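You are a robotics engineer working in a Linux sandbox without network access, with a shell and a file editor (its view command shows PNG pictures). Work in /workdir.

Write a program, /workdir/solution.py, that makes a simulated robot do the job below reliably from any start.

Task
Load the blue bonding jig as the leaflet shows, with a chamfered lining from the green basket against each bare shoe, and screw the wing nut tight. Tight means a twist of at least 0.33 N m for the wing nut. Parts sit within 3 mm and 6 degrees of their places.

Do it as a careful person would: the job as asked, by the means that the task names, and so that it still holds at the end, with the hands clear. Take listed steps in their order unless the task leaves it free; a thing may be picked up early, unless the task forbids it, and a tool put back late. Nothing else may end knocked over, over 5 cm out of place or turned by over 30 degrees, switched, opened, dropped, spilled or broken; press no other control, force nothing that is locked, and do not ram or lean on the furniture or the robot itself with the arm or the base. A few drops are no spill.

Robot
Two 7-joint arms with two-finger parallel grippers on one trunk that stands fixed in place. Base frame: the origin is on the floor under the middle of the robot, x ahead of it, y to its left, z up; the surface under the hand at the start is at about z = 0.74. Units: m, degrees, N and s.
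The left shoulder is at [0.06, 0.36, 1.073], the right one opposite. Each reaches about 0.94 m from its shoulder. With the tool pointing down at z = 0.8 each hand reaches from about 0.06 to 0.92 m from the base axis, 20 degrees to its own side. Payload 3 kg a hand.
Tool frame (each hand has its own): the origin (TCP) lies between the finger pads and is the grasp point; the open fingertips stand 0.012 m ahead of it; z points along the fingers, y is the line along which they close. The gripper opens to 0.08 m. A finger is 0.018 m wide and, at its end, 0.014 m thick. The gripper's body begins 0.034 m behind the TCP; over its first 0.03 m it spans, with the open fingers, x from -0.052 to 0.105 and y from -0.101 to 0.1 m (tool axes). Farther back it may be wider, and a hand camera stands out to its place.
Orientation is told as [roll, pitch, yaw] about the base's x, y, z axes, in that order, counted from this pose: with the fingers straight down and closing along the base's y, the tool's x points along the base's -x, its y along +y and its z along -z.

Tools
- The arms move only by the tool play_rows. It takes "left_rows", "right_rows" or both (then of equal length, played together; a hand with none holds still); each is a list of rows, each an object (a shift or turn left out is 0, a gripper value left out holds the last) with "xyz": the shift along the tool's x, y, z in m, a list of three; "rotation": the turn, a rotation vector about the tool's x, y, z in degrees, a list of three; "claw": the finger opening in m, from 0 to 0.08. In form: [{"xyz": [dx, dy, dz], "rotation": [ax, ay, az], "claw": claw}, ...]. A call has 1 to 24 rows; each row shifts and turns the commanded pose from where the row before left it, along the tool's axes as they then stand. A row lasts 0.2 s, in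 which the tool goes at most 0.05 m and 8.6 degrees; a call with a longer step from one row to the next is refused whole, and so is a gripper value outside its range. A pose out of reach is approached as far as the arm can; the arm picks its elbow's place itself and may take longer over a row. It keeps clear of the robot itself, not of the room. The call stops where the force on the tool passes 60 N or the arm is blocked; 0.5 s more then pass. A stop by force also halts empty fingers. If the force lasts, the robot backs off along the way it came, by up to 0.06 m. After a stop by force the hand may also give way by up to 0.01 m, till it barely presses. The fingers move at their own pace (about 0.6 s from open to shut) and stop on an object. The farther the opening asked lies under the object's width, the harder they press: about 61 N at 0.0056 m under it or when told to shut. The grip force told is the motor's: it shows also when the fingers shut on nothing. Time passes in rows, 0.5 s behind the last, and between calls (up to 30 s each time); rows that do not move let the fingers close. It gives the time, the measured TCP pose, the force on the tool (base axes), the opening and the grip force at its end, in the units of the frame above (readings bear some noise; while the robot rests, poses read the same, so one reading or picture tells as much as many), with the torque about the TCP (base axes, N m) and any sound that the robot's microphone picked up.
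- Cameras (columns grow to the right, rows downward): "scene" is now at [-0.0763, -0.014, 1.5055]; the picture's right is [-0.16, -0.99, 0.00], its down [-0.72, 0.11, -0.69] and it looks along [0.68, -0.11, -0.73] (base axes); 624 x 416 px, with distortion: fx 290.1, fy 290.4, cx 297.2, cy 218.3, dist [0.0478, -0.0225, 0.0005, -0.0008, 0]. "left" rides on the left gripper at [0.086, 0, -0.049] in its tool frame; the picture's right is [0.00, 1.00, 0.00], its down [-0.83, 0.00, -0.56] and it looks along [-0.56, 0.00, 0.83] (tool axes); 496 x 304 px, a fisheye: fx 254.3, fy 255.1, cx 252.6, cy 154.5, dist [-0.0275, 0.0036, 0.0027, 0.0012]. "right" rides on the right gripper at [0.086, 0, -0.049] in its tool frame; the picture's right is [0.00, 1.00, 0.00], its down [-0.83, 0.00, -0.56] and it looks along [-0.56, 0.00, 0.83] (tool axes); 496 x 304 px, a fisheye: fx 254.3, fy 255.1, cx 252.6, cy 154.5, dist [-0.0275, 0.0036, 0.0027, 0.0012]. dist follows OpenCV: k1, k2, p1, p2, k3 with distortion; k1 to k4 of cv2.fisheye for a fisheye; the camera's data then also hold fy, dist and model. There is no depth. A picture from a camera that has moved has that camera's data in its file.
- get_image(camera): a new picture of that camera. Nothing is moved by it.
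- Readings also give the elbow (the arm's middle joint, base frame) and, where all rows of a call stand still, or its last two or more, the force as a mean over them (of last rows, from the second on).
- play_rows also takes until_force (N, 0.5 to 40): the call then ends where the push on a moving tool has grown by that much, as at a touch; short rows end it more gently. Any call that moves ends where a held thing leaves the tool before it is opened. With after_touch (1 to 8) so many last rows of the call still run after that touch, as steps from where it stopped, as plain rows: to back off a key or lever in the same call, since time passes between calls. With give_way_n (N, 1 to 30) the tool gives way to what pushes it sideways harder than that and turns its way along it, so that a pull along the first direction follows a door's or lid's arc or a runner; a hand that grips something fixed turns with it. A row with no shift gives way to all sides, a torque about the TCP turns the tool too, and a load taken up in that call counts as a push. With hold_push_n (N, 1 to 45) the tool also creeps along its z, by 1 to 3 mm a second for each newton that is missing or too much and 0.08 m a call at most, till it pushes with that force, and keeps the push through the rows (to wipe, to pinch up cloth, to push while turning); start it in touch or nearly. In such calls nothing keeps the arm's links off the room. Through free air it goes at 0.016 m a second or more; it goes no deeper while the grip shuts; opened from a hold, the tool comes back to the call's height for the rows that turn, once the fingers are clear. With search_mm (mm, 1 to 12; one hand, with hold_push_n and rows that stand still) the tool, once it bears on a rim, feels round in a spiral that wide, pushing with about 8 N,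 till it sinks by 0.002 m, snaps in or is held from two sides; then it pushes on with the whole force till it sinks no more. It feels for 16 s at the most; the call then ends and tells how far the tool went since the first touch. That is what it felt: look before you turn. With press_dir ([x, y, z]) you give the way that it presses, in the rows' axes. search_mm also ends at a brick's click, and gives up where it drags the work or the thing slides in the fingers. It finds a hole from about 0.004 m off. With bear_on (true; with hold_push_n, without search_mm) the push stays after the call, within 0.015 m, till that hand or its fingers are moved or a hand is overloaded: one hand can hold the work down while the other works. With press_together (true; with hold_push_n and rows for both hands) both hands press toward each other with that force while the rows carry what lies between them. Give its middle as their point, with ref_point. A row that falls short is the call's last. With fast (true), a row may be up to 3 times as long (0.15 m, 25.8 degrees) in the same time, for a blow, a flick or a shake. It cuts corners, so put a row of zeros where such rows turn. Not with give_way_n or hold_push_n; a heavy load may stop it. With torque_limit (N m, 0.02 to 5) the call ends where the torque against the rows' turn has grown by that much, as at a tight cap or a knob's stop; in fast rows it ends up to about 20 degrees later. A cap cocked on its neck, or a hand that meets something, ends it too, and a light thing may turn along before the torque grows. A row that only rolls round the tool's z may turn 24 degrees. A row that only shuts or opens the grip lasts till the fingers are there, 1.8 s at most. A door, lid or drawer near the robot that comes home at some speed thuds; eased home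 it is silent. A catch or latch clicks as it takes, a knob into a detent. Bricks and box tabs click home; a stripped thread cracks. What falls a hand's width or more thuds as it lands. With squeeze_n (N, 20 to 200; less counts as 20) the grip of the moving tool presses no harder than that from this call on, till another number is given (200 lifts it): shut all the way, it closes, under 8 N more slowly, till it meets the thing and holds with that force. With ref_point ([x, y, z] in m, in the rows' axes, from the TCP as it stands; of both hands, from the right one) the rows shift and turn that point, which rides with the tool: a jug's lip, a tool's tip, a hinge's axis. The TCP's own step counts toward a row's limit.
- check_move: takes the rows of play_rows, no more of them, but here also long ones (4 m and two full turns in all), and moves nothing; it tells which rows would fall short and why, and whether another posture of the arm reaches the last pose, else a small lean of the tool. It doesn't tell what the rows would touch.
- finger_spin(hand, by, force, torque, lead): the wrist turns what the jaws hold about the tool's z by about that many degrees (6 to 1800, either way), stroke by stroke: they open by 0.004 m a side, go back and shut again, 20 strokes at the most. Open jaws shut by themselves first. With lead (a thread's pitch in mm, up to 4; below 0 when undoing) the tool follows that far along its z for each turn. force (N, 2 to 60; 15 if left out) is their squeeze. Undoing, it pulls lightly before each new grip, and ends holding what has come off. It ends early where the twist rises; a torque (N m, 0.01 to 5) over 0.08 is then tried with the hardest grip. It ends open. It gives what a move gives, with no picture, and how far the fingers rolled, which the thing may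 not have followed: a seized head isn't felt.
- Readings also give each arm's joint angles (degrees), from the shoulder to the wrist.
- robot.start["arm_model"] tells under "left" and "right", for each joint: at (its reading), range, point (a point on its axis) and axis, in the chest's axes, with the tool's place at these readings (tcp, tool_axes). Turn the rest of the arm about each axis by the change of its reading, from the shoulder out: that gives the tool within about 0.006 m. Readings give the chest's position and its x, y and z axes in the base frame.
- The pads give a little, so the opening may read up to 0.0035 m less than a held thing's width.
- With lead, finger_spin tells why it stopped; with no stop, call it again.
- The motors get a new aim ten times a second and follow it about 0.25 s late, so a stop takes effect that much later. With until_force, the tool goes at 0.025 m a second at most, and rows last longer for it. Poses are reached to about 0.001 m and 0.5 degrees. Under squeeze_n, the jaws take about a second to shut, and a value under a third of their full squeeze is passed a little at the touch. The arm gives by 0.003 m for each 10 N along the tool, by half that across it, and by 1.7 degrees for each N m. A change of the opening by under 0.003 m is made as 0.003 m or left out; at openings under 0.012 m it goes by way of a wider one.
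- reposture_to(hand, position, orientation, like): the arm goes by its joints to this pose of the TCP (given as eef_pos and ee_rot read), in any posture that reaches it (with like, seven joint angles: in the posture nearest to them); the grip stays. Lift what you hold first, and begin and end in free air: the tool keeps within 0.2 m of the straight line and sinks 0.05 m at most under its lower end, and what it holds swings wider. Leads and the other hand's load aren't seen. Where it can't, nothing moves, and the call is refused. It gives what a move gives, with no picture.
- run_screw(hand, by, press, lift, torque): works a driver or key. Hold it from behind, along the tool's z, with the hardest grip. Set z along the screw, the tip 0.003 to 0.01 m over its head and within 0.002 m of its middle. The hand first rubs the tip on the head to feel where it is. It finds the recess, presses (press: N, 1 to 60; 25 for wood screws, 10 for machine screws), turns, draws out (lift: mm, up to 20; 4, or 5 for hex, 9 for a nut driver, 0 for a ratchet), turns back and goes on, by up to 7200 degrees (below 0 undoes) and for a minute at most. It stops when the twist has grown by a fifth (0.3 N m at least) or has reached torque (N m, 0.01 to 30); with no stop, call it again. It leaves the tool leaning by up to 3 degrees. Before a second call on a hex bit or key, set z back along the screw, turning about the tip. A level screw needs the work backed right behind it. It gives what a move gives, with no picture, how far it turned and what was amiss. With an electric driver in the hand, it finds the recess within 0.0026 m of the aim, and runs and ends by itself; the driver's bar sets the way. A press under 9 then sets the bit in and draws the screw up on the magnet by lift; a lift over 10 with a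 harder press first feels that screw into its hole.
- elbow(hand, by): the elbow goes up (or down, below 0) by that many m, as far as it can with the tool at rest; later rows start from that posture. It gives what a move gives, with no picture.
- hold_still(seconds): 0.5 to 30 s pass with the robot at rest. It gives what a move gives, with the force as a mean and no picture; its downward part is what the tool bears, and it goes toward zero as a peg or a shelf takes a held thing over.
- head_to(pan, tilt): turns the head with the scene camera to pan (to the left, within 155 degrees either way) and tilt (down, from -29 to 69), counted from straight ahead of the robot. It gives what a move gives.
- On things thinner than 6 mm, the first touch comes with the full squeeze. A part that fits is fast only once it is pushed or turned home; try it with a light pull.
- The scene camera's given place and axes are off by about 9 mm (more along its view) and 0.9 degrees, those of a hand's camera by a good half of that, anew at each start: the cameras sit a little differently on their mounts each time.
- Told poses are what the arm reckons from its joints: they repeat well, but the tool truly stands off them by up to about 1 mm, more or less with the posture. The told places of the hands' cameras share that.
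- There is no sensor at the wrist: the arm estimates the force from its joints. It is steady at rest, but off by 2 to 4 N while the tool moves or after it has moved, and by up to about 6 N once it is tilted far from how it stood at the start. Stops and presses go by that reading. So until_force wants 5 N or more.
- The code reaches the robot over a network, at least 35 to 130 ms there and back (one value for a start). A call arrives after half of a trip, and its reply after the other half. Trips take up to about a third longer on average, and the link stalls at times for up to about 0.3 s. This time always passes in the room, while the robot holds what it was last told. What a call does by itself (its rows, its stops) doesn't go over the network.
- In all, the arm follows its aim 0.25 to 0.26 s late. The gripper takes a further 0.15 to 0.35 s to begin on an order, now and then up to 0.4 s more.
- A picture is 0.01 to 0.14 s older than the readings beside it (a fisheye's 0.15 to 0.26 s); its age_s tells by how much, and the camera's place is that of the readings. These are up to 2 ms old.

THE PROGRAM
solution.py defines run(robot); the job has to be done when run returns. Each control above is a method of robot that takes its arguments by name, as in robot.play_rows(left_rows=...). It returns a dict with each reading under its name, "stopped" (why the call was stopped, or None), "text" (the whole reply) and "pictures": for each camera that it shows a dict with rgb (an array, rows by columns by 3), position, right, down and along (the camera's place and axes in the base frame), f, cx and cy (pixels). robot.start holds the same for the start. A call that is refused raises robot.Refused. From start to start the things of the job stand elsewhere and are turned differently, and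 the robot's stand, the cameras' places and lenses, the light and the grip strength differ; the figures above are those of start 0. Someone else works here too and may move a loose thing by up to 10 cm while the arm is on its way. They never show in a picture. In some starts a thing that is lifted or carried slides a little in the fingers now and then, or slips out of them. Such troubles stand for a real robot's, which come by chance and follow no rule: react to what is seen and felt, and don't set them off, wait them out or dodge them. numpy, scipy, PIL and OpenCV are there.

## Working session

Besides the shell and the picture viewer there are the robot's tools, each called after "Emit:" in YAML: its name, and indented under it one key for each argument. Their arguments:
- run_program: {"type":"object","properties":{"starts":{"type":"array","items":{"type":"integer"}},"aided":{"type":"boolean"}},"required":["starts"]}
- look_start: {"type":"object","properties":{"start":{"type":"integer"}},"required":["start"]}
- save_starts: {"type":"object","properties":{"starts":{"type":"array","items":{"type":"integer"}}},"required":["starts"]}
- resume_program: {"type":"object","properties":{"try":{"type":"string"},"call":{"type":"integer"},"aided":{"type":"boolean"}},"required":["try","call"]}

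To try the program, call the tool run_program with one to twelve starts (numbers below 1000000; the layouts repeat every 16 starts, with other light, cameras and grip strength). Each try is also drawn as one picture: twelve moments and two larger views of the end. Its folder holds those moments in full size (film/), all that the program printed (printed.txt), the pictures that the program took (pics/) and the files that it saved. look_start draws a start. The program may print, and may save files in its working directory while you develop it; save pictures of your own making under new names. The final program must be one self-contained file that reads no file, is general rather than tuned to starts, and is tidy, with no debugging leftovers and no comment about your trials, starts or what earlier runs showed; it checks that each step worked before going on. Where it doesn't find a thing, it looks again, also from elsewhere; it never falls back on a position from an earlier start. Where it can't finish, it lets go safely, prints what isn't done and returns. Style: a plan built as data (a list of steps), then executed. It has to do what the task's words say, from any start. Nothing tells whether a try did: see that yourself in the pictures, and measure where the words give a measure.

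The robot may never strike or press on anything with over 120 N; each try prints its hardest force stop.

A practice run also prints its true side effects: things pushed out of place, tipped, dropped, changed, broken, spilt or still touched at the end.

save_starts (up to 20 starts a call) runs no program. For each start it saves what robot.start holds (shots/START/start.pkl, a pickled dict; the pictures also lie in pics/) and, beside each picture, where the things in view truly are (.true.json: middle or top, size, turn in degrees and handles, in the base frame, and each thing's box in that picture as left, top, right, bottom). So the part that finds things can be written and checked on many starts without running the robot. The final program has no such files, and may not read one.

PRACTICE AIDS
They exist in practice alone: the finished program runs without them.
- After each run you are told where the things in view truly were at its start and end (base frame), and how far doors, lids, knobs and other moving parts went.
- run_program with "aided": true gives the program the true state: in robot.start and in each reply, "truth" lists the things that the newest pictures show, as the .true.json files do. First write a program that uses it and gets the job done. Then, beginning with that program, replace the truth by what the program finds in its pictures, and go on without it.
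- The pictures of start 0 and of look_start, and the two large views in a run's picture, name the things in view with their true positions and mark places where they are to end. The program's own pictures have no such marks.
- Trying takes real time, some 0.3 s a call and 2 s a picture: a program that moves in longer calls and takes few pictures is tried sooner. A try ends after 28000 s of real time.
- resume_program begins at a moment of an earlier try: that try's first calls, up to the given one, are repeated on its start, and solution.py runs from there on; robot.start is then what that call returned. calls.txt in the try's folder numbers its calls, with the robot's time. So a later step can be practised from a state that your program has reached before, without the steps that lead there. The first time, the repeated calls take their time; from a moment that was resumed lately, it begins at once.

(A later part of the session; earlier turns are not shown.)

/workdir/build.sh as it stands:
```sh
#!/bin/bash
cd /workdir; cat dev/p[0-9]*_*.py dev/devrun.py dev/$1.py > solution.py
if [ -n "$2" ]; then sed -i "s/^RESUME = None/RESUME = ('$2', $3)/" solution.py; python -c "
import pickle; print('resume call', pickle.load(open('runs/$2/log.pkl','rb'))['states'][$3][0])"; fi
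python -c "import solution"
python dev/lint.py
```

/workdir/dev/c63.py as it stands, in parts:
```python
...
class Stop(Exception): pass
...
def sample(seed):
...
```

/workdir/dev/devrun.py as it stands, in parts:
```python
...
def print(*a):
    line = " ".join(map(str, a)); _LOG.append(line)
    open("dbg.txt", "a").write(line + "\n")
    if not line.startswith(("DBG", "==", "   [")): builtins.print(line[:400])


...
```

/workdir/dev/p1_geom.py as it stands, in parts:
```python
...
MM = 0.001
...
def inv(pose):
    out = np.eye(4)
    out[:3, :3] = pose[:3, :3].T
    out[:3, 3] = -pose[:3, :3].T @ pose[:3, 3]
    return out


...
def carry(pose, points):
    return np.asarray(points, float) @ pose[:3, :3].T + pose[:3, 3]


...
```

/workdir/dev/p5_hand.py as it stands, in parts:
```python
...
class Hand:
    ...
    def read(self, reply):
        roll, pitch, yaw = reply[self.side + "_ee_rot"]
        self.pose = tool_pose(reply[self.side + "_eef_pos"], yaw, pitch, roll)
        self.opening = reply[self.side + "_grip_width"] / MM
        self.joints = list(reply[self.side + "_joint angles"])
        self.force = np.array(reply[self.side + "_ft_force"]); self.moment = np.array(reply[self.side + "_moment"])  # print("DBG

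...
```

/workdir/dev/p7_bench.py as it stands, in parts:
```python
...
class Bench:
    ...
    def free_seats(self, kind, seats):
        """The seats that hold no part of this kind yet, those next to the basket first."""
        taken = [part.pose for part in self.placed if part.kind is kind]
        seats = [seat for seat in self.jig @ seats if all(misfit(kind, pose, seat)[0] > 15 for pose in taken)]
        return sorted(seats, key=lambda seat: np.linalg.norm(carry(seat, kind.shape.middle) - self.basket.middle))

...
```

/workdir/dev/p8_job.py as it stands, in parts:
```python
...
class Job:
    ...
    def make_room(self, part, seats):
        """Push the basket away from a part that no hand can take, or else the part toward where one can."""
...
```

```bash
cd /workdir; cat dev/p7_bench.py
```

```text
# ---------------------------------------------------------------- what is known of the bench

TABLE_GUESS, BASKET_HEIGHT, SHOVE, LEEWAY = 0.74, 76.0, 30.0, 44.0
SURE, GOOD, FAIR = 1.45, 1.17, 0.92
RIM_INSIDE, RIM_OUTSIDE = (0.137, 0.090), (0.149, 0.102)
BASKET_WALLS = MM * np.vstack(
    [np.c_[wall, np.full(len(wall), z)] for z in (10, 25, 40, 55, 66, 76)
     for wall in [np.vstack(rounded(116 + z * 0.32, 70 + z * 0.3, 25))[::7]]]
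    + [np.c_[rim, np.full(len(rim), z)] for z in (66, 76) for rim in [np.vstack(rounded(147, 100, 28))[::7]]])


def level(pose):
    return shift(*pose[:3, 3]) @ turn(z=heading(pose))


def misfit(kind, pose, wanted):
    """How far a part is from a pose: the distance of its middle (mm) and the angle (degrees) that matters."""
    off = inv(wanted) @ pose
    angle = np.hypot(lean(off), wrap(heading(off), kind.period) if kind.period else 0)
    return np.linalg.norm(carry(off, kind.shape.middle) - kind.shape.middle) / MM, angle


def likeliest(views, part, others, freedom):
    """Of a part's fitted pose and those that it is easily mistaken for, the one that the views bear out best."""
    def support(pose):
        return np.mean([Match(v, v.pose, part.kind.shape, pose, [*others, *v.fingers], 2.0).support() for v in views])

    poses = [(support(part.pose), part.pose)]
    if poses[0][0] > 0.4:
        for rival in sorted((part.pose @ change for change in part.kind.lookalikes), key=support)[-3:]:
            rival = refine_in_all(views, part.kind.shape, rival, others, freedom, (2, 1.5))[0]
            poses.append((support(rival) - 0.02, rival))
    return max(poses, key=lambda pose: pose[0])


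@dataclass(eq=False)
class Push:
    """A stroke of the fingertips that shifts a thing."""
    cost: float
    place: tuple                # where their lowest point meets it
    by: np.ndarray
    drags: bool = False         # they press on it from above, rather than against its side

    def is_like(self, other):
        return np.linalg.norm(np.r_[self.place, self.by] - np.r_[other.place, other.by]) < 6 * MM


class Bench:
    """The jig, the table, the parts on both, and the other things that the hands must keep off."""

    def __init__(self):
        self.jig, self.table, self.basket, self.rest = None, TABLE_GUESS, None, None
        self.boards, self.loose, self.placed = [], [], []
        self.ground = []            # places that are known to be on the table
        self.tilted = []            # the poses other than upright at which the part in work has been set down
        self.astray = None          # a part that has left its known place, where it was last seen or felt
        self.homes = {}             # where the basket and the washer's rest stood before anything was pushed

    # ------------------------------------------------------------ room

    def set_jig(self, pose):
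        self.jig, self.table = level(pose), pose[2, 3] - (PLATE_THICK + 0.4) * MM

    def from_stud(self, points):
        return np.linalg.norm(points[..., :2] - self.jig[:2, 3], axis=-1)

    def bodies(self, without=None):
        """What may hide a thing from a camera."""
        return [(JIG, self.jig)] + [part.body for part in self.placed + self.loose if part is not without]

    def clouds(self, without=None, margin=0.0):
        """What a hand must keep off, each with its margin; the jig with its load comes last."""
        clouds = [(board, 12.0) for board in self.boards]
        if self.basket not in (None, without):
            clouds.append((carry(self.basket.pose, BASKET_WALLS), 4.0))
        if self.rest is not None:
            clouds.append((carry(self.rest, REST.cloud), 0.7))
        clouds += [(p.cloud, 1.5) for p in self.loose if p is not without]
        work = [carry(self.jig, JIG.cloud)] + [p.cloud for p in self.placed if p is not without]
        return [(points, max(least, margin)) for points, least in clouds + [(np.vstack(work), 0.7)]]

    def solids(self, without=None):
        return np.vstack([points for points, _ in self.clouds(without)])

    def floor(self, point):
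        """The height of the table or, within the basket, of its bottom."""
        return self.table + BASKET_FLOOR * MM * self.in_basket(point)

    def table_cost(self, tool, boxes):
        """What it costs to have the hand this low; infinite where it comes too close to the table."""
        body = (lowest(tool, BODY_BOXES) - self.table) / MM
        return 0.1 * max(45 - body, 0) if body > 8 and lowest(tool, boxes) > self.floor(tool[:3, 3]) + MM else np.inf

    def in_basket(self, points, half=(0.122, 0.076)):
        return np.all(np.abs(carry(inv(self.basket.pose), points)[..., :2]) < half, -1)

    def screened(self, points, eye):
        """The share of the points that the basket's wall hides from an eye."""
        heights, rim = points[..., 2:], self.table + BASKET_HEIGHT * MM
        at_rim = points + (eye - points) * np.clip((rim - heights) / (eye[2] - heights), 0, 1)
        return np.mean(np.where(self.in_basket(points), ~self.in_basket(at_rim, RIM_INSIDE),
                                self.in_basket(at_rim, RIM_OUTSIDE)))

    def behind_boards(self, point):
        """Whether a point lies at a leaflet's foot or beyond its line, as seen from the jig before it."""
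        for start, *_, end in (board[board[:, 2] < self.table + MM] for board in self.boards):
            back = np.cross(UP, end - start) / np.linalg.norm(end - start)
            if self.from_stud((start + end) / 2) < 0.6 and (self.jig[:3, 3] - start) @ back < -0.15:
                if (point - start) @ back > -0.02:
                    return True
        return False

    def spots_round(self, place):
        """Spots on the table to look at, those nearest to a place first."""
        spots = np.r_[place[:2], self.table] + grid(450, 450, 0, step=150)
        spots = sorted(spots, key=lambda spot: np.linalg.norm(spot - place) + 0.1 * self.from_stud(spot))
        return [spot for spot in spots if self.from_stud(spot) < 0.55 and not self.behind_boards(spot)]

    def free_seats(self, kind, seats):
        """The seats that hold no part of this kind yet, those next to the basket first."""
        taken = [part.pose for part in self.placed if part.kind is kind]
        seats = [seat for seat in self.jig @ seats if all(misfit(kind, pose, seat)[0] > 15 for pose in taken)]
        return sorted(seats, key=lambda seat: np.linalg.norm(carry(seat, kind.shape.middle) - self.basket.middle))

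    def free_places(self, part):
        """Lists of poses at which a part could be set down, well inside the table and clear of other things."""
        kind = part.kind
        hollows = [carry(self.basket.pose, grid(100, 60, 0, step=20)), *(ring.middle for ring in self.known(RINGS))]
        taken = cKDTree(np.vstack([self.solids(without=part), *hollows])[:, :2])
        ground = np.vstack([*self.ground, carry(self.jig, JIG.points), carry(self.basket.pose, BASKET_WALLS)])
        hull = cv2.convexHull(ground[:, :2].astype(np.float32))
        spots = np.r_[self.jig[:2, 3], self.table] + grid(240, 240, 0, step=15)
        inland = np.array([cv2.pointPolygonTest(hull, tuple(spot[:2]), True) for spot in spots])
        room = taken.query(spots[:, :2])[0] - np.linalg.norm(kind.shape.points - kind.shape.middle, axis=1).max()
        merit = np.minimum(room, 0.06) + 0.6 * np.minimum(inland, 0.05) - 0.2 * self.from_stud(spots)
        merit[(room < 0.008) | (inland < -0.01) | (self.from_stud(spots) > 0.24)] = -np.inf
        best = []
        while len(best) < 3 and np.isfinite(merit.max()):
            best.append(spots[merit.argmax()])
            merit[np.linalg.norm(spots - best[-1], axis=1) < 0.09] = -np.inf
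        for tilt, spot in itertools.product([UPRIGHT, *kind.tilts], best):
            poses = [shift(*spot) @ kind.lying(turned) for turned in kind.headings(tilt, 30)]
            yield [pose for pose in poses if abs(pose[0, 2]) < 0.6
                   and not any(np.allclose(pose[:3, :3], used[:3, :3]) for used in self.tilted)]

    def stays_home(self, shape, pose, by):
        """Whether the basket or the washer's rest would still be close to its place after a shift."""
        return np.linalg.norm(pose[:3, 3] + by - self.homes.setdefault(shape, pose[:3, 3])) < LEEWAY * MM

    def ways_out(self, part):
        """The pushes that give a part more room."""
        others, cloud, middle = cKDTree(self.solids()), part.cloud, part.middle
        inland = self.basket.pose if self.in_basket(middle) else self.jig
        bearers = [(shape, pose) for shape, pose in (self.basket.body, (REST, self.rest))
                   if pose is inland or (pose is not None and np.linalg.norm(middle - pose[:3, 3]) < 0.04)]
        nearest = lambda point: cloud[np.linalg.norm((cloud - point)[:, :2], axis=1).argmin()]
        tops = [nearest(middle), nearest(0.35 * middle + 0.65 * nearest(inland[:3, 3]))]
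        for angle in heading(inland) + np.arange(0, 360, 30):
            by = turn(z=angle)[:3, 0] * SHOVE * MM
            room = [others.query(cloud + 2 * MM * UP + share * by)[0].min() / MM for share in np.linspace(0, 1, 5)]
            inward = (inland[:3, 3] - middle) @ by / np.linalg.norm(inland[:3, 3] - middle) / MM
            if min(room) < min(room[0], 3) - 1 or (self.in_basket(middle) and inward < SHOVE / 3):
                continue
            cost = 0.4 * max(45 - room[-1], 0) + 0.25 * (SHOVE - inward)
            ahead, aside, _ = carry(turn(z=-angle), cloud - middle).T / MM
            rear = middle + ahead[abs(aside) < 6].min() / SHOVE * by
            yield Push(cost, (*rear[:2], cloud[:, 2].min() + 1.8 * MM), by)
            yield Push(cost + 4, (*rear[:2], cloud[abs(aside) < 6, 2].max() - 4 * MM), by)
            if part.kind is not NUTS and all(self.stays_home(*bearer, by) for bearer in bearers):
                yield from (Push(cost + 12, (*top[:2], cloud[:, 2].max() + 2 * MM), by, drags=True) for top in tops)

    def ways_aside(self, part):
        """The push that takes the basket a little away from a part beside it, if it meets nothing."""
        basket, others = self.basket.pose, self.solids(without=self.basket)
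        side = basket @ turn(z=np.copysign(90, carry(inv(basket), part.middle)[1]))
        by = -1.2 * SHOVE * MM * side[:3, 0]
        beside = self.in_basket(part.middle, np.add(RIM_OUTSIDE, 0.11)) and not self.in_basket(part.middle)
        room = cKDTree(others[~self.in_basket(others)]).query(carry(basket, BASKET_WALLS) + by)[0].min()
        if beside and room > 0.015 and self.stays_home(BASKET, basket, by):
            yield Push(0.0, carry(side, (RIM_OUTSIDE[1], 0, (BASKET_HEIGHT - 12) * MM)), by)

    def ways_home(self, lining):
        """The push, just over the shoes, that brings the raised end of a lining down from a rib."""
        side = np.sign(lining.pose[2, 1])
        end = level(lining.pose) @ turn(z=34.6 * side) @ shift(x=52 * MM)
        yield Push(0.0, (*end[:2, 3], self.jig[2, 3] + (SHOE_HEIGHT + 2) * MM), -20 * MM * side * end[:3, 1])

    # ------------------------------------------------------------ parts that lie about

    def known(self, kind):
        if kind is BASKETS:
            return [self.basket] if self.basket.quality else []
        return [part for part in self.loose if part.kind is kind]

    def lose(self, part):
        self.loose.remove(part)
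        self.astray = replace(part)

    def can_lie(self, part):
        """Whether a part touches the table, the jig or another part, without being sunk into the first two."""
        cloud = part.cloud
        over_table = cloud[:, 2].min() - self.table
        if over_table < -5 * MM or np.mean(JIG.holds(carry(inv(self.jig), cloud + 4 * MM * UP))) > 0.04:
            return False
        return over_table < 6 * MM or cKDTree(self.solids()).query(cloud)[0].min() < 6 * MM

    def judge(self, view, part, match, others):
        """The quality of a part's fit, which is 0 if too little shows or its hue is wrong."""
        kind = part.kind
        thing, ground = colours(view, *part.body, others)
        standing_out = np.dot(kind.tint, thing - ground)
        too_pale = kind.hues != GREY and standing_out < 0.25 * any(kind.tint)
        if match.count < 0.35 * len(kind.shape.points) or not has_hue(thing, kind.hues) or too_pale:
            return 0.0
        outline = best_shift([view], kind.shape, [part.pose], np.zeros((1, 3)), others)[0]
        return match.support() + outline + 0.5 * np.clip(standing_out, 0, 1)

    def fit(self, views, guess, others, reaches):
        """Fit a part in some views and judge it."""
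        pose, matches = refine_in_all(views, *guess.body, others, guess.freedom, reaches)
        if guess.kind.lookalikes:
            pose = likeliest(views, replace(guess, pose=pose), others, guess.freedom)[1]
            matches = refine_in_all(views, guess.kind.shape, pose, others, guess.freedom, ())[1]
        part = replace(guess, pose=pose)
        qualities = [self.judge(view, part, match, others) for view, match in zip(views, matches)]
        part.quality = np.mean(sorted(qualities)[-2:])
        return part

    def examine(self, view, guess, span, others):
        """Fit a part within span (mm) of a guess."""
        turns = (0, -6, 6, -12, 12) if guess.kind.period and guess.kind is not BASKETS else (0,)
        pose = best_shift([view], guess.kind.shape, [about(guess.middle, turn(z=a)) @ guess.pose for a in turns],
                          grid(span, span, 0, step=span / 8), others)[1]
        return self.fit([view], replace(guess, pose=pose), others, (3, 2, 1.5))

    def notice(self, view, kind):
        """Add the parts of this kind that a view shows standing on the table or in the basket."""
        centre = view.pose[:3, 3] + view.pose[:3, 2] * (self.table - view.pose[2, 3]) / view.pose[2, 2]
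        area = Map(centre, 0.27, 0.004 if kind is BASKETS else 0.0015)
        yaws = np.arange(0, kind.period, {LININGS: 7.5, SHOES: 7.5, BASKETS: 3}.get(kind, 15)) if kind.period else [0]
        for floor in kind.floors:
            for pose in scan(view, area, kind.shape, kind.tint, self.table + floor * MM, yaws,
                             {LININGS: 7, SHOES: 5, BASKETS: 1}.get(kind, 3)):
                guess = Part(kind, pose)
                if kind is LININGS and not self.in_basket(guess.middle):
                    continue
                part = self.examine(view, guess, 12, [])
                if part.quality > GOOD and np.linalg.norm(part.middle - view.pose[:3, 3]) < 0.42:
                    rest = self.rest_in([view], part.middle, 4, [part.body]) if kind is WASHERS and floor else None
                    part.quality += 0.3 * (rest is not None)
                    self.add(part)
                    if rest is not None and part in self.loose:
                        self.rest = rest
                        return

    def notice_fallen(self, views, spot):
        """Add the part that has gone astray if the views show it near a spot, whichever way up and whatever on."""
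        kind, others, found = self.astray.kind, self.bodies(), []
        space, quality = Space(views, spot, others, kind.hues), lambda part: part.quality

        def try_at(pose):
            part = self.fit(views, Part(kind, pose, tumbled=True), others, (4, 3, 2, 1.5))
            if all(np.linalg.norm(part.middle - p.middle) > 0.012 for p in self.placed + self.loose if p.kind is kind):
                found.append(part)

        for leanings in ([UPRIGHT], *([turn(*polar(angle, way)) for way in range(0, 360, 60)] for angle in (18, 38))):
            first = len(found)
            for tilt in (UPRIGHT, *kind.rests):
                poses = [kind.lying(turned) for leaning in leanings for turned in kind.headings(leaning @ tilt, 10)]
                count = 4 if len(poses) == 1 else 1
                places = [place for pose in poses for place in space.best_places(kind.shape, pose, count)]
                for _, pose in sorted(places, key=lambda place: -place[0])[:4]:
                    try_at(pose)
            for part in sorted(found[first:], key=quality)[-2:]:
                if 0.5 < part.quality < SURE:
                    try_at(best_turn(views, *part.body, (12, 8, 8, 5, 5, 3), grid(3, 3, 3, step=1.5), others))
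            part = max(filter(self.can_lie, found), key=quality, default=None)
            print("DBG fallen", *(f"{p.quality:.2f} {(p.middle / MM).round()} {lean(p.pose):.0f}{'' if self.can_lie(p) else '!'};" for p in sorted(found, key=lambda p: -p.quality)[:3]))
            if part and part.quality > SURE:
                break
        if part and part.quality > GOOD:
            self.add(self.settled(part))

    def settled(self, part):
        """A part that is seen on the bare floor, at just the tilt that it must have there; any other as it is."""
        kind, floor = part.kind, self.floor(part.middle)
        for rest, pose in itertools.product((UPRIGHT, *kind.rests), kind.spun(part.pose)):
            up = pose[:3, :3] @ rest[2, :3]
            if up[2] > np.cos(np.radians(4.5)) and part.cloud[:, 2].min() < floor + 1.2 * MM:
                turned = turn(*np.degrees(np.cross(up, UP))) @ pose
                return Part(kind, shift(*part.middle[:2], floor) @ kind.lying(turned), part.quality)
        return part

    def add(self, part):
        """Keep a sighting, unless a better one or the loaded jig has its place."""
        if part.kind is BASKETS:
            self.basket = part
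            return
        rivals = [other for other in self.loose
                  if max(other.overlap(part), part.overlap(other)) > (0.5 if part.tumbled or other.tumbled else 0.2)]
        rank = lambda p: p.quality + 0.45 * (p.kind is CONES)        # the cone's top looks like the washer
        on_plate = np.abs(carry(inv(self.jig), part.middle)[:2]).max() < PLATE * MM
        if (all(rank(other) < rank(part) for other in rivals) and (part.tumbled or not on_plate)
                and not self.behind_boards(part.middle)):
            self.loose = [other for other in self.loose if other not in rivals] + [part]
            self.ground.append(part.middle)
            if self.astray and self.astray.kind is part.kind and all(other.kind is not part.kind for other in rivals):
                self.astray = None

    def rest_in(self, views, place, span, others, otherwise=None):
        """The pose of the washer's rest, if the views show it within span (mm) of a place."""
        poses = [shift(*place[:2], self.table) @ turn(z=yaw) for yaw in range(0, 180, 6)]
        pose = best_shift(views, REST, poses, grid(span, span, 0, step=2), others, blur=1.5)[1]
        pose, matches = refine_in_all(views, REST, pose, others, [2, 2, 0.4, 0.01, 0.01, 3], (3, 2, 1.5))
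        return pose if np.mean([match.support() for match in matches]) > 0.52 else otherwise

    def look_again(self, view, part):
        """Bring a part's pose up to date; returns whether it is still there."""
        kind = part.kind
        seen = self.examine(view, part, 10, self.bodies(without=part))
        print("DBG again", kind.name, round(seen.quality, 2), as_six(inv(part.pose) @ seen.pose))
        if seen.quality < FAIR:
            self.lose(part)
            return False
        part.pose, part.quality = seen.pose, seen.quality
        if kind is WASHERS and part.middle[2] > self.table + 10 * MM:
            self.rest = self.rest_in([view], part.middle, 4, [part.body], self.rest)
        for other in self.loose:
            if other is not part and np.linalg.norm(other.middle - part.middle) < 0.05:
                seen = self.examine(view, other, 6, self.bodies(without=other))
                other.pose = seen.pose if seen.quality > GOOD else other.pose
        return True

    def look_closely(self, view, part):
        """Fit a part once more, just before the grip; returns whether it is still there, as far as can be seen."""
        if self.screened(part.cloud, view.pose[:3, 3]) > 0.25:
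            return True
        others, freedom = self.bodies(without=part), np.minimum(part.freedom, 1)
        pose, match = refine(view, *part.body, others, freedom, (7, 5, 3, 2, 1.5))
        print("DBG close", round(match.support(), 2), match.count, as_six(inv(part.pose) @ pose))
        if match.support() > 0.5:
            part.pose = pose
        return match.support() > 0.4

    # ------------------------------------------------------------ parts in the hand and on the jig

    def jig_in(self, view, others):
        """The jig as this view has it, which takes up the arm's error at this pose."""
        others = [part.body for part in self.placed + self.loose] + others
        pose, match = refine(view, JIG, self.jig, others, [1.0, 1.0, 0.5, 0.15, 0.15, 0.3], (4, 3, 2, 1.5))
        return pose if match.count > 150 and match.support() > 0.45 else self.jig

    def held_in(self, view, kind, grip):
        """The pose in the tool of a part that may have slid or turned in its grip; None if it is not seen there."""
        shape, tool, others = kind.shape, view.tool, self.bodies()
        pad, gripped = tool @ shift(z=8 * MM), tool @ inv(grip.pose)
        slid = lambda x, pose: pad @ nudge(x) @ inv(pad) @ pose

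        def fitted(start, doubt):
            x, (match,) = fit_edges(lambda x: [(view, view.pose, shape, slid(x, start), others + view.fingers)],
                                    [0.7, 0.4, 0.7, 1.5, 2.0, 1.5], (4, 3, 2, 1.5))
            sideways = as_six(inv(pad) @ slid(x, start) @ inv(gripped) @ pad)[0]
            print("DBG held", round(match.support(), 2), match.count, as_six(inv(pad) @ slid(x, start) @ inv(gripped) @ pad))
            return match.support() - doubt * (1 + abs(sideways)), slid(x, start)

        overhang = carry(inv(grip.pose), shape.middle)[1]
        sags = np.sign(overhang) * np.arange(0, 19, 2) if abs(overhang) > 0.03 else [0]
        fits = [fitted(gripped, 0)]
        for twist in (0, 4, -4, 8, -8):
            poses = [slid([0, 0, 0, sag, swing, twist], gripped)
                     for sag in sags for swing in (0, -3, 3, -6, 6, -10, 10, -18, 18)]
            pose = best_shift([view], shape, poses, (grid(2, 1, 4) + 3 * MM * UP) @ tool[:3, :3].T, others)[1]
            fits.append(fitted(pose, 0.05))
            if max(support for support, _ in fits) > 0.76:
                break
            pose = best_turn([view], shape, pose, (4, 3, 2, 1), grid(1, 1, 1) @ tool[:3, :3].T, others)
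            fits.append(fitted(pose, 0.05))
        support, pose = max(fits, key=lambda fit: fit[0])
        if kind is LININGS:
            fits = [likeliest([view], Part(kind, start), others, np.ones(6)) for start in (fits[0][1], pose)]
            support, pose = max([(support + 0.05, pose), *fits], key=lambda fit: fit[0])
        return inv(tool) @ pose if support > 0.4 else None

    def seated_in(self, views, kind, seat):
        """The part near a seat as some views show it, and how far it is from that seat; the last view is a new one."""
        others, view = self.bodies(), views[-1]
        if kind is NUTS:
            poses = [seat @ turn(z=angle) for angle in range(0, 180, 4)]
            turned = best_shift([view], NUT, poses, grid(2, 2, 2), others, blur=1.5)[1]
            seat = seat @ turn(z=heading(inv(seat) @ turned))
        view.pose = self.jig @ inv(level(self.jig_in(view, [(kind.shape, seat)]))) @ view.pose
        perched = [best_shift(views, kind.shape, [seat @ perch], grid(4, 4, 6) + 5 * MM * UP, others)[1]
                   for perch in (UPRIGHT, *kind.perches)]
        fits, freedom = [], [1.5, 1.5, 1.5, 2, 2, 2 if kind.period else 0.01]
        for start in (seat, *perched):
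            pose, matches = refine_in_all(views, kind.shape, start, others, freedom, (4, 3, 2, 1.5))
            fits.append(Part(kind, pose, np.mean([match.support() for match in matches]), tumbled=True))
        part = max(fits, key=lambda fit: fit.quality + 0.03 * (fit is fits[0]))
        return part, misfit(kind, part.pose, seat)
```

```bash
cd /workdir; ./build.sh t3; cd dev; export OMP_NUM_THREADS=1 OPENBLAS_NUM_THREADS=1; cat > c64.py <<'E'
import faulthandler,sys; faulthandler.dump_traceback_later(40,repeat=True)
sys.argv=['x','[1006]']
exec(open('c63.py').read())
E
timeout 130 python c64.py 2>&1 | grep -v DBG | cut -c1-150 | head -70
```

```text
unused {'WING'}
Timeout (0:00:40)!
Thread 0x00007f7ce7516780 (most recent call first):
  File "/workdir/dev/p5_hand.py", line 62 in gap
  File "/workdir/dev/p8_job.py", line 321 in stroke
  File "/workdir/dev/p8_job.py", line 339 in <lambda>
  File "/workdir/dev/p8_job.py", line 346 in <lambda>
  File "/workdir/dev/p5_hand.py", line 83 in cheapest
  File "/workdir/dev/p8_job.py", line 346 in best_angles
  File "/workdir/dev/p8_job.py", line 349 in effort
  File "/workdir/dev/p5_hand.py", line 83 in cheapest
  File "/workdir/dev/p8_job.py", line 352 in shove
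  File "/workdir/dev/p8_job.py", line 388 in make_room
  File "<string>", line 38 in <module>
  File "/workdir/dev/c64.py", line 3 in <module>
Timeout (0:00:40)!
Thread 0x00007f7ce7516780 (most recent call first):
  File "/workdir/dev/p5_hand.py", line 119 in posture
  File "/workdir/dev/p5_hand.py", line 134 in strain
  File "/workdir/dev/p8_job.py", line 323 in <lambda>
  <invalid frame>
Timeout (0:00:40)!
Thread 0x00007f7ce7516780 (most recent call first):
  File "/workdir/dev/p5_hand.py", line 62 in gap
  File "/workdir/dev/p8_job.py", line 230 in <genexpr>
  File "/workdir/dev/p8_job.py", line 231 in grasp_cost
  File "/workdir/dev/p8_job.py", line 270 in <lambda>
  File "/workdir/dev/p5_hand.py", line 83 in cheapest
  File "/workdir/dev/p8_job.py", line 270 in best_grasp
  File "/workdir/dev/p8_job.py", line 279 in effort
  File "/workdir/dev/p5_hand.py", line 83 in cheapest
  File "/workdir/dev/p8_job.py", line 287 in choose
  File "/workdir/dev/p8_job.py", line 302 in way_for
  File "/workdir/dev/p8_job.py", line 381 in <genexpr>
  File "/workdir/dev/p8_job.py", line 381 in outlook
  File "/workdir/dev/p8_job.py", line 350 in effort
  File "/workdir/dev/p5_hand.py", line 83 in cheapest
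  File "/workdir/dev/p8_job.py", line 352 in shove
  File "/workdir/dev/p8_job.py", line 388 in make_room
  File "<string>", line 38 in <module>
  File "/workdir/dev/c64.py", line 3 in <module>
```

```bash
cd /workdir; cat dev/p5_hand.py dev/p6_kinds.py
```

```text
# ---------------------------------------------------------------- the hands

DOWN = turn(y=180)
FINGERTIP, OPEN = 12.0, 80.0
FINGER_BOXES = np.array([[(-9, 0, -4), (9, 14, 12)], [(-10, 6, -13), (10, 21, -4)],
                         [(-10.5, 11, -36), (10.5, 26, -13)]])
BODY_BOXES = MM * np.array([[(-19, -102, -116), (19, 102, -34)], [(-31, -80, -105), (31, 80, -70)],
                            [(-53, -18, -82), (-28, 18, -44)], [(72, -14, -84), (110, 14, -49)],
                            [(25, -6, -98), (80, 6, -68)], [(-50, -50, -280), (50, 90, -105)]])
STRIDE, LOADED_STRIDE, NEAR_STRIDE, CREEP, SWING = 40.0, 25.0, 10.0, 1.7, 8.0
TOUCH, FIRM_TOUCH = 8.0, 12.0
UPPER_ARM, FOREARM, FOREARM_CRANK, WRIST_OFFSET, HAND_LENGTH = 0.327, 0.393, 12.0, 0.088, 0.207


class Trouble(Exception):
    """An attempt that has to be given up and made anew."""


class Hopeless(Trouble):
    """A trouble that no new attempt will mend."""


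def tool_pose(point, yaw, pitch=0.0, roll=0.0):
    return shift(*point) @ turn(z=yaw) @ turn(y=pitch) @ turn(x=roll) @ DOWN


def raised(pose, by):
    return shift(z=by * MM) @ pose


def at_least(pose, height):
    return shift(z=max(height - pose[2, 3], 0)) @ pose


def yaw_of(pose):
    """The heading of a tool that points more or less down."""
    return np.degrees(np.arctan2(-pose[1, 0] - pose[0, 1], pose[1, 1] - pose[0, 0]))


def yaw_and_tilt(pose):
    """A tool's orientation as a heading and a tilt (rotation vector) from pointing down at that heading."""
    return yaw_of(pose), as_six(turn(z=-yaw_of(pose)) @ pose @ DOWN)[3:]


def hand_boxes(opening, narrowest=None):
    """Boxes (tool frame) round the hand, with the room that its fingers sweep between two openings."""
    finger = FINGER_BOXES + np.array([[0, opening if narrowest is None else narrowest, 0], [0, opening, 0]]) / 2
    return np.concatenate([finger * MM, np.sort(finger * [MM, -MM, MM], 1), BODY_BOXES])


def lowest(pose, boxes):
    """The height of the boxes' lowest corner."""
    return pose[2, 3] + (boxes * pose[2, :3]).min(1).sum(1).min()


def gap(pose, boxes, points):
    """The least distance (mm, 40 at most) from the points to the boxes."""
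    points = carry(inv(pose), points)
    points = points[np.all((points > boxes.min((0, 1)) - 0.04) & (points < boxes.max((0, 1)) + 0.04), 1)]
    beyond = np.maximum(np.maximum(boxes[:, :1] - points, points - boxes[:, 1:]), 0)
    return np.sqrt(np.einsum("bpk,bpk->bp", beyond, beyond).min(initial=0.04 ** 2)) / MM


def crowding(pose, boxes, clouds):
    """How close the boxes come to the clouds (points, margin); infinite inside a margin."""
    cost = 0.0
    for points, margin in clouds:
        spare = gap(pose, boxes, points) / margin - 1
        if spare < 0:
            return np.inf
        cost += 2 * np.exp(-1.5 * spare)
    return cost


def cheapest(options, extra):
    """Of the options (cost, item) the one that costs least together with extra(item); (inf, None) if none does."""
    best = np.inf, None
    for cost, item in sorted(options, key=lambda option: option[0]):
        if cost >= best[0]:
            break
        cost += extra(item)
        if cost < best[0]:
            best = cost, item
    return best


class Hand:
    """One arm: its readings, the pose it was last told to take (aim), its camera and its moves."""

    def __init__(self, robot, side):
        self.robot, self.side, self.sign = robot, side, 1 if side == "left" else -1
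        start = robot.start
        self.shoulder = np.add(start["chest position"], start["arm_model"][side]["point"][1])
        self.ranges = np.array(start["arm_model"][side]["range"])
        self.read(start)
        self.aim = self.pose
        self.camera = inv(self.pose) @ View(start["pictures"][side]).told
        self.mount, self.calibrated, self.calibrations = np.eye(4), False, 0
        self.park = tool_pose((0.30, 0.66 * self.sign, 1.08), 50 * self.sign)
        self.home, self.home_joints = tool_pose((0.5, 0.33 * self.sign, 1.1), 0), self.joints

    def read(self, reply):
        roll, pitch, yaw = reply[self.side + "_ee_rot"]
        self.pose = tool_pose(reply[self.side + "_eef_pos"], yaw, pitch, roll)
        self.opening = reply[self.side + "_grip_width"] / MM
        self.joints = list(reply[self.side + "_joint angles"])
        self.force = np.array(reply[self.side + "_ft_force"]); self.moment = np.array(reply[self.side + "_moment"])  # print("DBG

    def posture(self, pose):
        """The distance from the shoulder to the wrist, and the angle by which the hand bends down from the forearm."""
        axis = pose[:3, 2]
        flange = pose[:3, 3] - HAND_LENGTH * axis - self.shoulder
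        stretch = np.hypot(flange @ axis, np.linalg.norm(flange - (flange @ axis) * axis) - WRIST_OFFSET)
        away = np.linalg.norm(flange[:2])
        outward = np.arctan2(axis[:2] @ flange[:2] / away, -axis[2])
        to_wrist = np.arctan2(away - WRIST_OFFSET * np.cos(outward), WRIST_OFFSET * np.sin(outward) - flange[2])
        at_wrist = np.arccos(min((FOREARM ** 2 - UPPER_ARM ** 2 + stretch ** 2) / (2 * FOREARM * stretch), 1))
        return stretch, np.degrees(to_wrist - at_wrist - outward) - FOREARM_CRANK

    def bearing(self, point):
        return np.degrees(np.arctan2(point[1] - self.shoulder[1], point[0] - self.shoulder[0]))

    def twist(self, pose):
        """The tool's heading against the arm's, counted from the middle of the wrist's range."""
        return wrap(yaw_of(pose) - self.bearing(pose[:3, 3] - HAND_LENGTH * pose[:3, 2]) + 55 * self.sign)

    def strain(self, pose, slack=0.0):
        """How awkward a pose is for this arm; infinite out of its reach or far from pointing down."""
        if pose[2, 2] > -0.55 + 0.01 * slack:
            return np.inf
        stretch, bend = self.posture(pose)
        twist, across = abs(self.twist(pose)), -self.sign * self.bearing(pose[:3, 3])
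        if max(225 - stretch / MM, stretch / MM - 708, twist - 170, 2 * (across - 60), -24 - bend) > slack:
            return np.inf
        return (50 * max(stretch - 0.66, 0.28 - stretch, 0) + 0.15 * max(twist - 145, 0) + 0.004 * twist
                + 0.1 * max(across - 45, 0) + 0.12 * max(10 - bend, 0))

    def wound_up(self):
        """Whether the arm has left its usual posture or has a joint at its end."""
        shoulder = self.joints[0] + self.sign * self.bearing(self.pose[:3, 3])
        return (max(abs(shoulder) - 20, abs(self.joints[2]), abs(self.joints[4]) - 15) > 80
                or np.abs(self.ranges.T - self.joints).min() < 1.5)

    def reposture(self):
        self.read(self.robot.reposture_to(hand=self.side, position=self.home[:3, 3].tolist(), orientation=[0, 0, 0],
                                          like=self.home_joints))
        self.aim = self.pose

    def path(self, start, goal, stride):
        """The poses, one a row, from start to goal; the heading goes round the way that the wrist allows."""
        (yaw, tilt), (end_yaw, end_tilt) = yaw_and_tilt(start), yaw_and_tilt(goal)
        swing, way = wrap(end_yaw - yaw), goal[:3, 3] - start[:3, 3]
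        if abs(swing) > 10 or np.linalg.norm(way[:2]) > 0.05:
            free = self.twist(goal) - self.twist(start) + self.bearing(goal[:3, 3]) - self.bearing(start[:3, 3])
            swing += 360 * round((free - swing) / 360)
        turning = abs(swing) + np.linalg.norm(end_tilt - tilt)
        count = int(max(np.linalg.norm(way) / (stride * MM), turning / SWING)) + 1
        return [shift(*(start[:3, 3] + part * way)) @ turn(z=yaw + part * swing)
                @ turn(*(tilt + part * (end_tilt - tilt))) @ DOWN for part in np.arange(1, count + 1) / count]

    def play(self, poses, opening=None, **options):
        """Play the poses as rows, with one opening or one for each; returns why they were stopped, or None."""
        steps = list(zip(poses, np.broadcast_to(opening, len(poses))))
        for first in range(0, len(steps), 24):
            rows = []
            for pose, claw in steps[first:first + 24]:
                step, self.aim = as_six(inv(self.aim) @ pose), pose
                rows.append({"xyz": (step[:3] * MM).tolist(), "rotation": step[3:].tolist()})
                if claw is not None:
                    rows[-1]["claw"] = float(np.clip(claw, 0, OPEN) * MM)
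            reply = self.robot.play_rows(**{self.side + "_rows": rows}, **options)
            self.read(reply)
            if reply["stopped"]:
                self.aim = self.pose
                return reply["stopped"]
        off = as_six(inv(self.aim) @ self.pose)
        if np.linalg.norm(off[:3]) > 8 or np.linalg.norm(off[3:]) > 4:
            self.aim = self.pose
            return "the arm fell short"
        return None

    def move(self, *goals, stride=STRIDE, opening=None):
        """Go through free air by straight lines, coming to rest at each goal; the aim is kept from drifting off."""
        poses = [self.aim]
        for goal in goals:
            if np.abs(as_six(inv(poses[-1]) @ goal)).max() > 0.05:
                poses += self.path(poses[-1], goal, stride) + [goal]
        stopped = self.play(poses[1:] or poses, opening)
        if stopped:
            raise Trouble(f"the {self.side} arm was held up: {stopped}")
        if len(poses) > 5:
            self.aim = self.aim @ nudge(0.6 * as_six(inv(self.aim) @ self.pose))

    def trim(self, goal, within=0.35):
        """Go to a goal close by, and take up what the arm's dead band leaves."""
        for gain in (1.0, 0.8, 0.8):
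            off = as_six(inv(self.pose) @ goal)
            if np.hypot(*off[:2]) < within and abs(off[2]) < 2 * within and np.abs(off[3:]).max() < 1.2 * within:
                return
            self.move(self.aim @ nudge(gain * off), stride=NEAR_STRIDE)

    def lower(self, by, until=TOUCH):
        """Creep straight down; returns how much of the way (mm) is left where something was touched."""
        start, end = self.aim, self.pose[2, 3] - by * MM
        stopped = self.play(self.path(start, raised(start, -by), CREEP), until_force=until)
        if stopped and "row's line" in stopped:
            self.aim = raised(start, (self.pose[2, 3] - start[2, 3]) / MM)
        return (self.pose[2, 3] - end) / MM if stopped else 0.0

    def roll(self, by, step=23.0, lead=0.0, **options):
        """Turn clockwise about the fingers' axis, advancing by lead (mm) for each full turn."""
        angles = np.linspace(0, by, int(abs(by) / step) + 2)[1:]
        return self.play([self.aim @ shift(z=lead * MM * a / 360) @ turn(z=a) for a in angles], **options)

    def grip(self, opening):
        self.play([self.aim], opening)

    def look(self):
        view = View(self.robot.get_image(camera=self.side)["pictures"][self.side], self.mount)
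        view.tool = view.told @ inv(self.camera)
        view.fingers = [(FINGER, view.tool @ turn(z=side) @ shift(y=self.opening * MM / 2)) for side in (0, 180)]
        return view

    def looking_at(self, target, distance, yaw, pitch):
        """The tool's pose with the target straight before its camera."""
        pose = tool_pose((0, 0, 0), yaw, pitch)
        return shift(*(target - carry(pose @ self.camera @ self.mount, (0, 0, distance)))) @ pose


# ---------------------------------------------------------------- the parts and the plan

def slacks(leans=(0,), twists=(0,), offsets=(0,)):
    """Ways for a hand to stand off its grip, which the part takes up as the fingers shut: their costs and motions."""
    both_ways = lambda values: sorted({sign * value for value in values for sign in (1, -1)})
    errors = np.array([(0, y, 0, a, 0, c) for a, c, y in itertools.product(*map(both_ways, (leans, twists, offsets)))])
    return 0.12 * np.abs(errors).sum(1), np.array([about(FINGERTIP * MM * UP, nudge(error)) for error in errors])


EXACT = slacks()


@dataclass(eq=False)
class Grip:
    """A hold on a part (mm)."""
    pose: np.ndarray                # the tool's pose in the part's frame
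    width: float                    # the opening with the part between the pads
    opening: float                  # the opening before the grip
    cost: float
    slack: tuple

    @property
    def loose(self):
        return min(max(self.width + 7, 14), OPEN)

    def holds(self, opening):
        return max(self.width - 4, 0.8) < opening < self.width + 3


def from_above(place, yaws, width, opening, cost=0.0, pitches=(0, 8, -8, 16, -16, 24, 32), slack=EXACT):
    """Grips on an upright part, with the fingertips' lowest corner near a place."""
    tips = lambda pitch: (place + 6 * abs(np.sin(np.radians(pitch))) * UP) * MM
    return [Grip(tool_pose(tips(pitch), yaw, pitch) @ shift(z=-FINGERTIP * MM), width, opening,
                 cost + 0.1 * abs(pitch), slack) for yaw in yaws for pitch in pitches]


def all_round(place, rotation, depth, width, opening, cost, slack=EXACT, asides=(0,)):
    """Grips from all sides of a line (the y axis after a rotation), with the fingertips reaching past it by depth."""
    frame = nudge([*place, *rotation])
    return [Grip(frame @ turn(z=yaw) @ turn(y=pitch) @ shift(aside * MM, 0, (depth - FINGERTIP) * MM),
                 width, opening, cost + abs(aside) / 4, slack)
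            for yaw in (0, 180) for aside in asides for pitch in np.arange(0, 360, 7.5)]


@dataclass(eq=False)
class Kind:
    """A sort of part: how it looks, how it is gripped and how it is let go (mm, degrees)."""
    name: str
    shape: Shape
    period: int                     # it looks the same after this turn; 0 if it is round
    hues: tuple                     # the ranges of its yellowness and redness
    tint: tuple                     # weights of the tints in which it stands out from the ground
    grips: tuple = ()               # holds with which it can be put on the jig
    other_grips: tuple = ()         # holds with which it can only be moved to a better place
    entry: float = 0.0              # the height over its seat at which it can first touch the jig
    fall: float = 0.0               # the greatest height over its seat at which it may be let go
    floors: tuple = (0,)            # the heights over the table at which it is looked for
    lookalikes: tuple = ()          # changes of its pose after which it looks nearly the same
    perches: tuple = ()             # the turns with which it can be caught over its seat
    rests: tuple = ()               # the tilts at which it can lie after a fall, other than upright
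    tilts: tuple = ()               # the tilts at which it is set down to right it, the better ones first

    def __post_init__(self):
        self.spins = np.array([turn(z=angle) for angle in range(0, 360, self.period or 15)])

    def spun(self, pose):
        """The poses at which it looks just as at this one."""
        return pose @ self.spins

    def headings(self, tilt, step):
        """A tilt, turned in steps about the vertical as far as that makes it look different."""
        return [turn(z=yaw) @ tilt for yaw in range(0, (self.period or 1) if abs(tilt[2, 2]) > 0.99 else 360, step)]

    def lying(self, turned):
        """Its pose after a turn, with its middle over the origin and its lowest point on the ground."""
        return shift(*-carry(turned, self.shape.middle)[:2], -carry(turned, self.shape.points)[:, 2].min()) @ turned


@dataclass(eq=False)
class Part:
    kind: Kind
    pose: np.ndarray
    quality: float = 0.0
    tumbled: bool = False           # its height and tilt are not known from the floor that it stands on

    @property
    def middle(self):
        return carry(self.pose, self.kind.shape.middle)

    @property
    def body(self):
        return self.kind.shape, self.pose

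    @property
    def cloud(self):
        return carry(self.pose, self.kind.shape.cloud)

    @property
    def freedom(self):
        """How far a fit may be expected to shift and turn it (base axes)."""
        spin = 4 if self.kind.period else 0.01
        return np.array([3, 3, 3, 4, 4, 4] if self.tumbled else [3, 3, 0.4, 0.01, 0.01, spin])

    def overlap(self, other):
        """The share of this part that, seen from above, lies on the other."""
        return np.mean(cKDTree(other.cloud[:, :2]).query(self.cloud[:, :2])[0] < 2 * MM)


GREY, ORANGE, BRASS = ((-0.2, 0.25), (-0.14, 0.17)), ((0.18, 1.05), (0.04, 0.46)), ((0.33, 1.9), (-0.03, 0.42))
LEANS, BASKET_FLOOR = (0, 5, 10, 14, 18, 23), 3.0
BY_THE_HUB, = from_above((0, 0, 3), [0], 20.3, 36, pitches=[0])
BY_THE_WINGS, = from_above((0, 0, 8), [90], 48.6, 62, 1, pitches=[0])


def shoes():
    low, high = (from_above((30.3, 0, z), (0, 180), 76, OPEN, cost) for z, cost in ((10.5, 0), (14.5, 1.5)))
    by_the_ends = [grip for depth in (6, 3, 0)
                   for grip in all_round((30.3, 0, 9.75), (0, 0, 0), depth, 76, OPEN, 4 - depth / 3)]
    by_the_faces = all_round((37.3, 0, 9.75), (90, 0, 0), 3, 19.5, 36, 2, slacks((0, 12)))
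    across = [grip for angle in (0, 25, -25) for depth in (1, -4)
              for grip in all_round((*polar(37, angle), 9.75), (0, 0, angle + 90), depth, 23.4, 38, 3 - depth / 2,
                                    slacks((0, 12)))[::2]]
    return Kind("shoe", SHOE, 360, GREY, (0.2, 0, 0), low + high, by_the_ends + by_the_faces + across,
                entry=16.1, fall=9.5, lookalikes=[shift(z=SHOE_HEIGHT * MM) @ turn(x=180)],
                rests=[turn(y=90), turn(y=-90)],
                tilts=[turn(y=a) for a in (30, -30, 37.5, -37.5, 90, -90, 105, -105, 180)])


def by_the_wall(places, leans):
    """Grips on a lining's wall at these angles along it; those with its longer end before the camera cost less."""
    return [grip for angle in places for yaw in (90, -90)
            for z, opening, cost in ((11, 22, 0), (11.5, 12.5, 1.5), (14.5, 10, 4))
            for grip in from_above((*polar(51.7, angle), z), [angle + yaw], 4.5, opening,
                                   cost + abs(angle) * (0.06 if angle * yaw > 0 else 0.14),
                                   (0, 6, 12, 18, -6, -12, 24), slacks(leans))]


def linings():
    ends, edgewise = (12, -12, 22, -22), (90, 0, 0)
    loosely_by_the_wall = from_above((51.7, 0, 11), (90, -90), 4.5, 70, 8, (6, 15, 24),
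                                     slacks((0, 10, 18), (0, 20, 35), (0, 12, 22)))
    by_the_edges = all_round((51, 0, 9.6), edgewise, 4, 19.2, 32, 3, slacks(LEANS[:3]))
    loosely_by_the_edges = all_round((51, 0, 9.6), edgewise, 4, 19.2, OPEN, 8,
                                     slacks((0, 10, 16, 22), (0, 20, 35, 48), (0, 10, 18, 26)))
    near_an_end = [grip for angle in (20, -20)
                   for grip in all_round((*polar(51, angle), 9.6), edgewise, 2, 19.2, 32, 4, slacks(LEANS[:4]))]
    by_the_ends = [grip for depth in (6, 3)
                   for grip in all_round((43, 0, 9.6), (0, 0, 0), depth, 58.8, 68, 5 - depth / 3, slacks(LEANS[:3]))]
    return Kind("lining", LINING, 360, ORANGE, (0, 0.6, 1.4), by_the_wall([0], LEANS) + by_the_wall(ends, LEANS[:2]),
                by_the_wall(ends, LEANS[2:]) + loosely_by_the_wall + by_the_edges + loosely_by_the_edges + near_an_end
                + by_the_ends, entry=19.5, fall=11.5, floors=(BASKET_FLOOR,),
                lookalikes=[turn(z=along_arc) for along_arc in range(-18, 19) if abs(along_arc) > 1],
                perches=[turn(z=side * along_arc) @ turn(x=side * slope) for side in (1, -1)
                         for along_arc, slope in ((3, 4.5), (5, 7.5), (9, 7.5))],
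                rests=[turn(y=90), turn(y=-90)],
                tilts=[turn(y=a) for a in (-15, 15, -22.5, 90)]
                + [turn(y=90) @ turn(z=a) for a in (75, -75, 90, -90, 97.5, -97.5, 180)])


def cones():
    leaning = from_above((0, 0, 18.5), [0], 29.5, 44, 1, slack=slacks([10]))
    by_the_flange = all_round((0, 0, 14.5), (0, 0, 0), 4, 57.4, 70, 2)
    return Kind("spreader cone", CONE, 0, GREY, (0, 0, 0), from_above((0, 0, 18.5), [0], 29.5, 44),
                leaning + by_the_flange, entry=44.2, fall=20, rests=[turn(y=180)],
                tilts=[turn(y=a) for a in (30, 60, 82.5, 90, 95, 180)])


def washers():
    on_its_rest, on_the_table = from_above((0, 0, -4), [0], 29, 44), from_above((0, 0, 2.1), [0], 29, 44, 4)
    by_the_tips = [grip for z in (2.1, 2.8, 3.5, 4.2)
                   for grip in from_above((0, 0, z), [0], 29, 36, 3 * z, slack=slacks(LEANS[:3]))]
    return Kind("washer", WASHER, 0, GREY, (-0.2, -0.3, 0), on_its_rest + on_the_table, by_the_tips,
                entry=18.2, fall=9, floors=(12, 0))


def nuts():
    by_the_hub, by_a_wing = from_above((0, 0, 3), [0], 20.3, 36), from_above((19, 0, 15), (0, 180), 3.8, 18, 4)
    by_the_wings = [grip for y in (0, 4, -4) for grip in from_above((0, y, 8), [90], 48.6, 58, 1 + abs(y) / 2)]
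    by_the_wing_tips = all_round((0, 0, 14), (0, 0, 90), 3.5, 48.6, 60, 4, slacks(LEANS[:2]), (0, 5, -5))
    by_the_faces = all_round((0, 0, 5.15), (90, 0, 0), -2, 10.3, 20, 6)
    return Kind("wing nut", NUT, 180, BRASS, (0, 1.2, 0), [BY_THE_HUB, BY_THE_WINGS],
                by_the_hub + by_a_wing + by_the_wings + by_the_wing_tips + by_the_faces, entry=14.2, fall=8,
                rests=[turn(y=a) @ turn(z=b) for a, b in ((125, 90), (90, 70), (90, 110))],
                tilts=[turn(y=a) @ turn(z=90) for a in (15, 30, 38, 42, 46, 125, 110)])


SHOES, LININGS, CONES, WASHERS, NUTS = shoes(), linings(), cones(), washers(), nuts()
RINGS = Kind("clamp ring", RING, 0, GREY, (-0.4, 0, 0), from_above((0, 57.6, 4.5), (0, 180), 6.3, 24),
             entry=19.5, fall=18.5)
BASKETS = Kind("basket", BASKET, 180, ((-9, 9), (-9, 9)), (0, 0, 0))

CONE_SEAT, WASHER_SEAT, NUT_SEAT, THREAD_LENGTH, PITCH = 7.0, 33.3, 37.0, 10.0, 1.5
JAMMED, TIGHT = 0.5, 1.25           # N m as the arm reads it, which may be some 0.5 N m off
ROUND_THE_JIG = [turn(z=station) for station in STATIONS]
ON_THE_WASHER = [shift(z=NUT_SEAT * MM) @ turn(z=angle) for angle in range(0, 180, 15)]

PLAN = [
    ("find the jig", "get_bearings"),
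    ("find the parts", "take_stock"),
    ("put the first shoe on its pins", "load", SHOES, ROUND_THE_JIG),
    ("put the second shoe on its pins", "load", SHOES, ROUND_THE_JIG),
    ("put the third shoe on its pins", "load", SHOES, ROUND_THE_JIG),
    ("lay the clamp ring round the shoes", "load", RINGS, [shift()]),
    ("stand the first lining between a shoe and the ring", "load", LININGS, ROUND_THE_JIG),
    ("stand the second lining between a shoe and the ring", "load", LININGS, ROUND_THE_JIG),
    ("stand the third lining between a shoe and the ring", "load", LININGS, ROUND_THE_JIG),
    ("put the spreader cone on the stud", "load", CONES, [shift(z=CONE_SEAT * MM)]),
    ("put the washer on the cone", "load", WASHERS, [shift(z=WASHER_SEAT * MM)]),
    ("start the wing nut on its thread", "start_thread", NUTS, ON_THE_WASHER),
    ("screw the wing nut tight", "tighten"),
]
```

```bash
cd /workdir/dev; export OMP_NUM_THREADS=1 OPENBLAS_NUM_THREADS=1; cat > c64.py <<'E'
import sys; sys.argv=['x','[]']
exec(open('c63.py').read())
import builtins
j,p,seats,s=sample(1006); b=j.bench; kind=p.kind; builtins.print(s,flush=True)
t0=time.time()
wf=j.way_for
def way_for(parts,seats):
    t=time.time(); r=wf(parts,seats); builtins.print('way_for',(carry(inv(b.basket.pose),parts[0].middle)[:2]/MM).round(),bool(r),round(time.time()-t),'at',round(time.time()-t0),flush=True); return r
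j.way_for=way_for
def use(h): f=sys._getframe(1).f_locals; raise Stop(f['push'],f['thing'],f['openings'])
j.use=use
j.way_for([p],b.free_seats(kind,seats))
try: j.make_room(p,b.free_seats(kind,seats))
except Stop as e: builtins.print(e.args[0],e.args[2])
builtins.print('end',time.time()-t0)
E
timeout 500 python c64.py 2>&1 | grep -v DBG | cut -c1-200 | head -70
```

```text
1006 L14 s8 lining jig lean 90 up -1 along 45 jig[ 62. 282.] bas[58. 43.]
way_for [58. 43.] False 2 at 2
way_for [43. 17.] False 2 at 16
way_for [28. -9.] False 2 at 18
way_for [58. 13.] False 2 at 20
way_for [ 58. -17.] False 2 at 21
way_for [28. 43.] False 2 at 25
way_for [-2. 43.] False 2 at 26
way_for [32. 28.] False 2 at 29
way_for [ 6. 13.] False 2 at 30
Push(cost=np.float64(19.137876496087888), place=(np.float64(0.5543343338805659), np.float64(0.26543018844849575), np.float64(0.7597789371096622)), by=array([-0.01, -0.03,  0.  ]), drags=True) [12.   1
end 32.40127754211426
```

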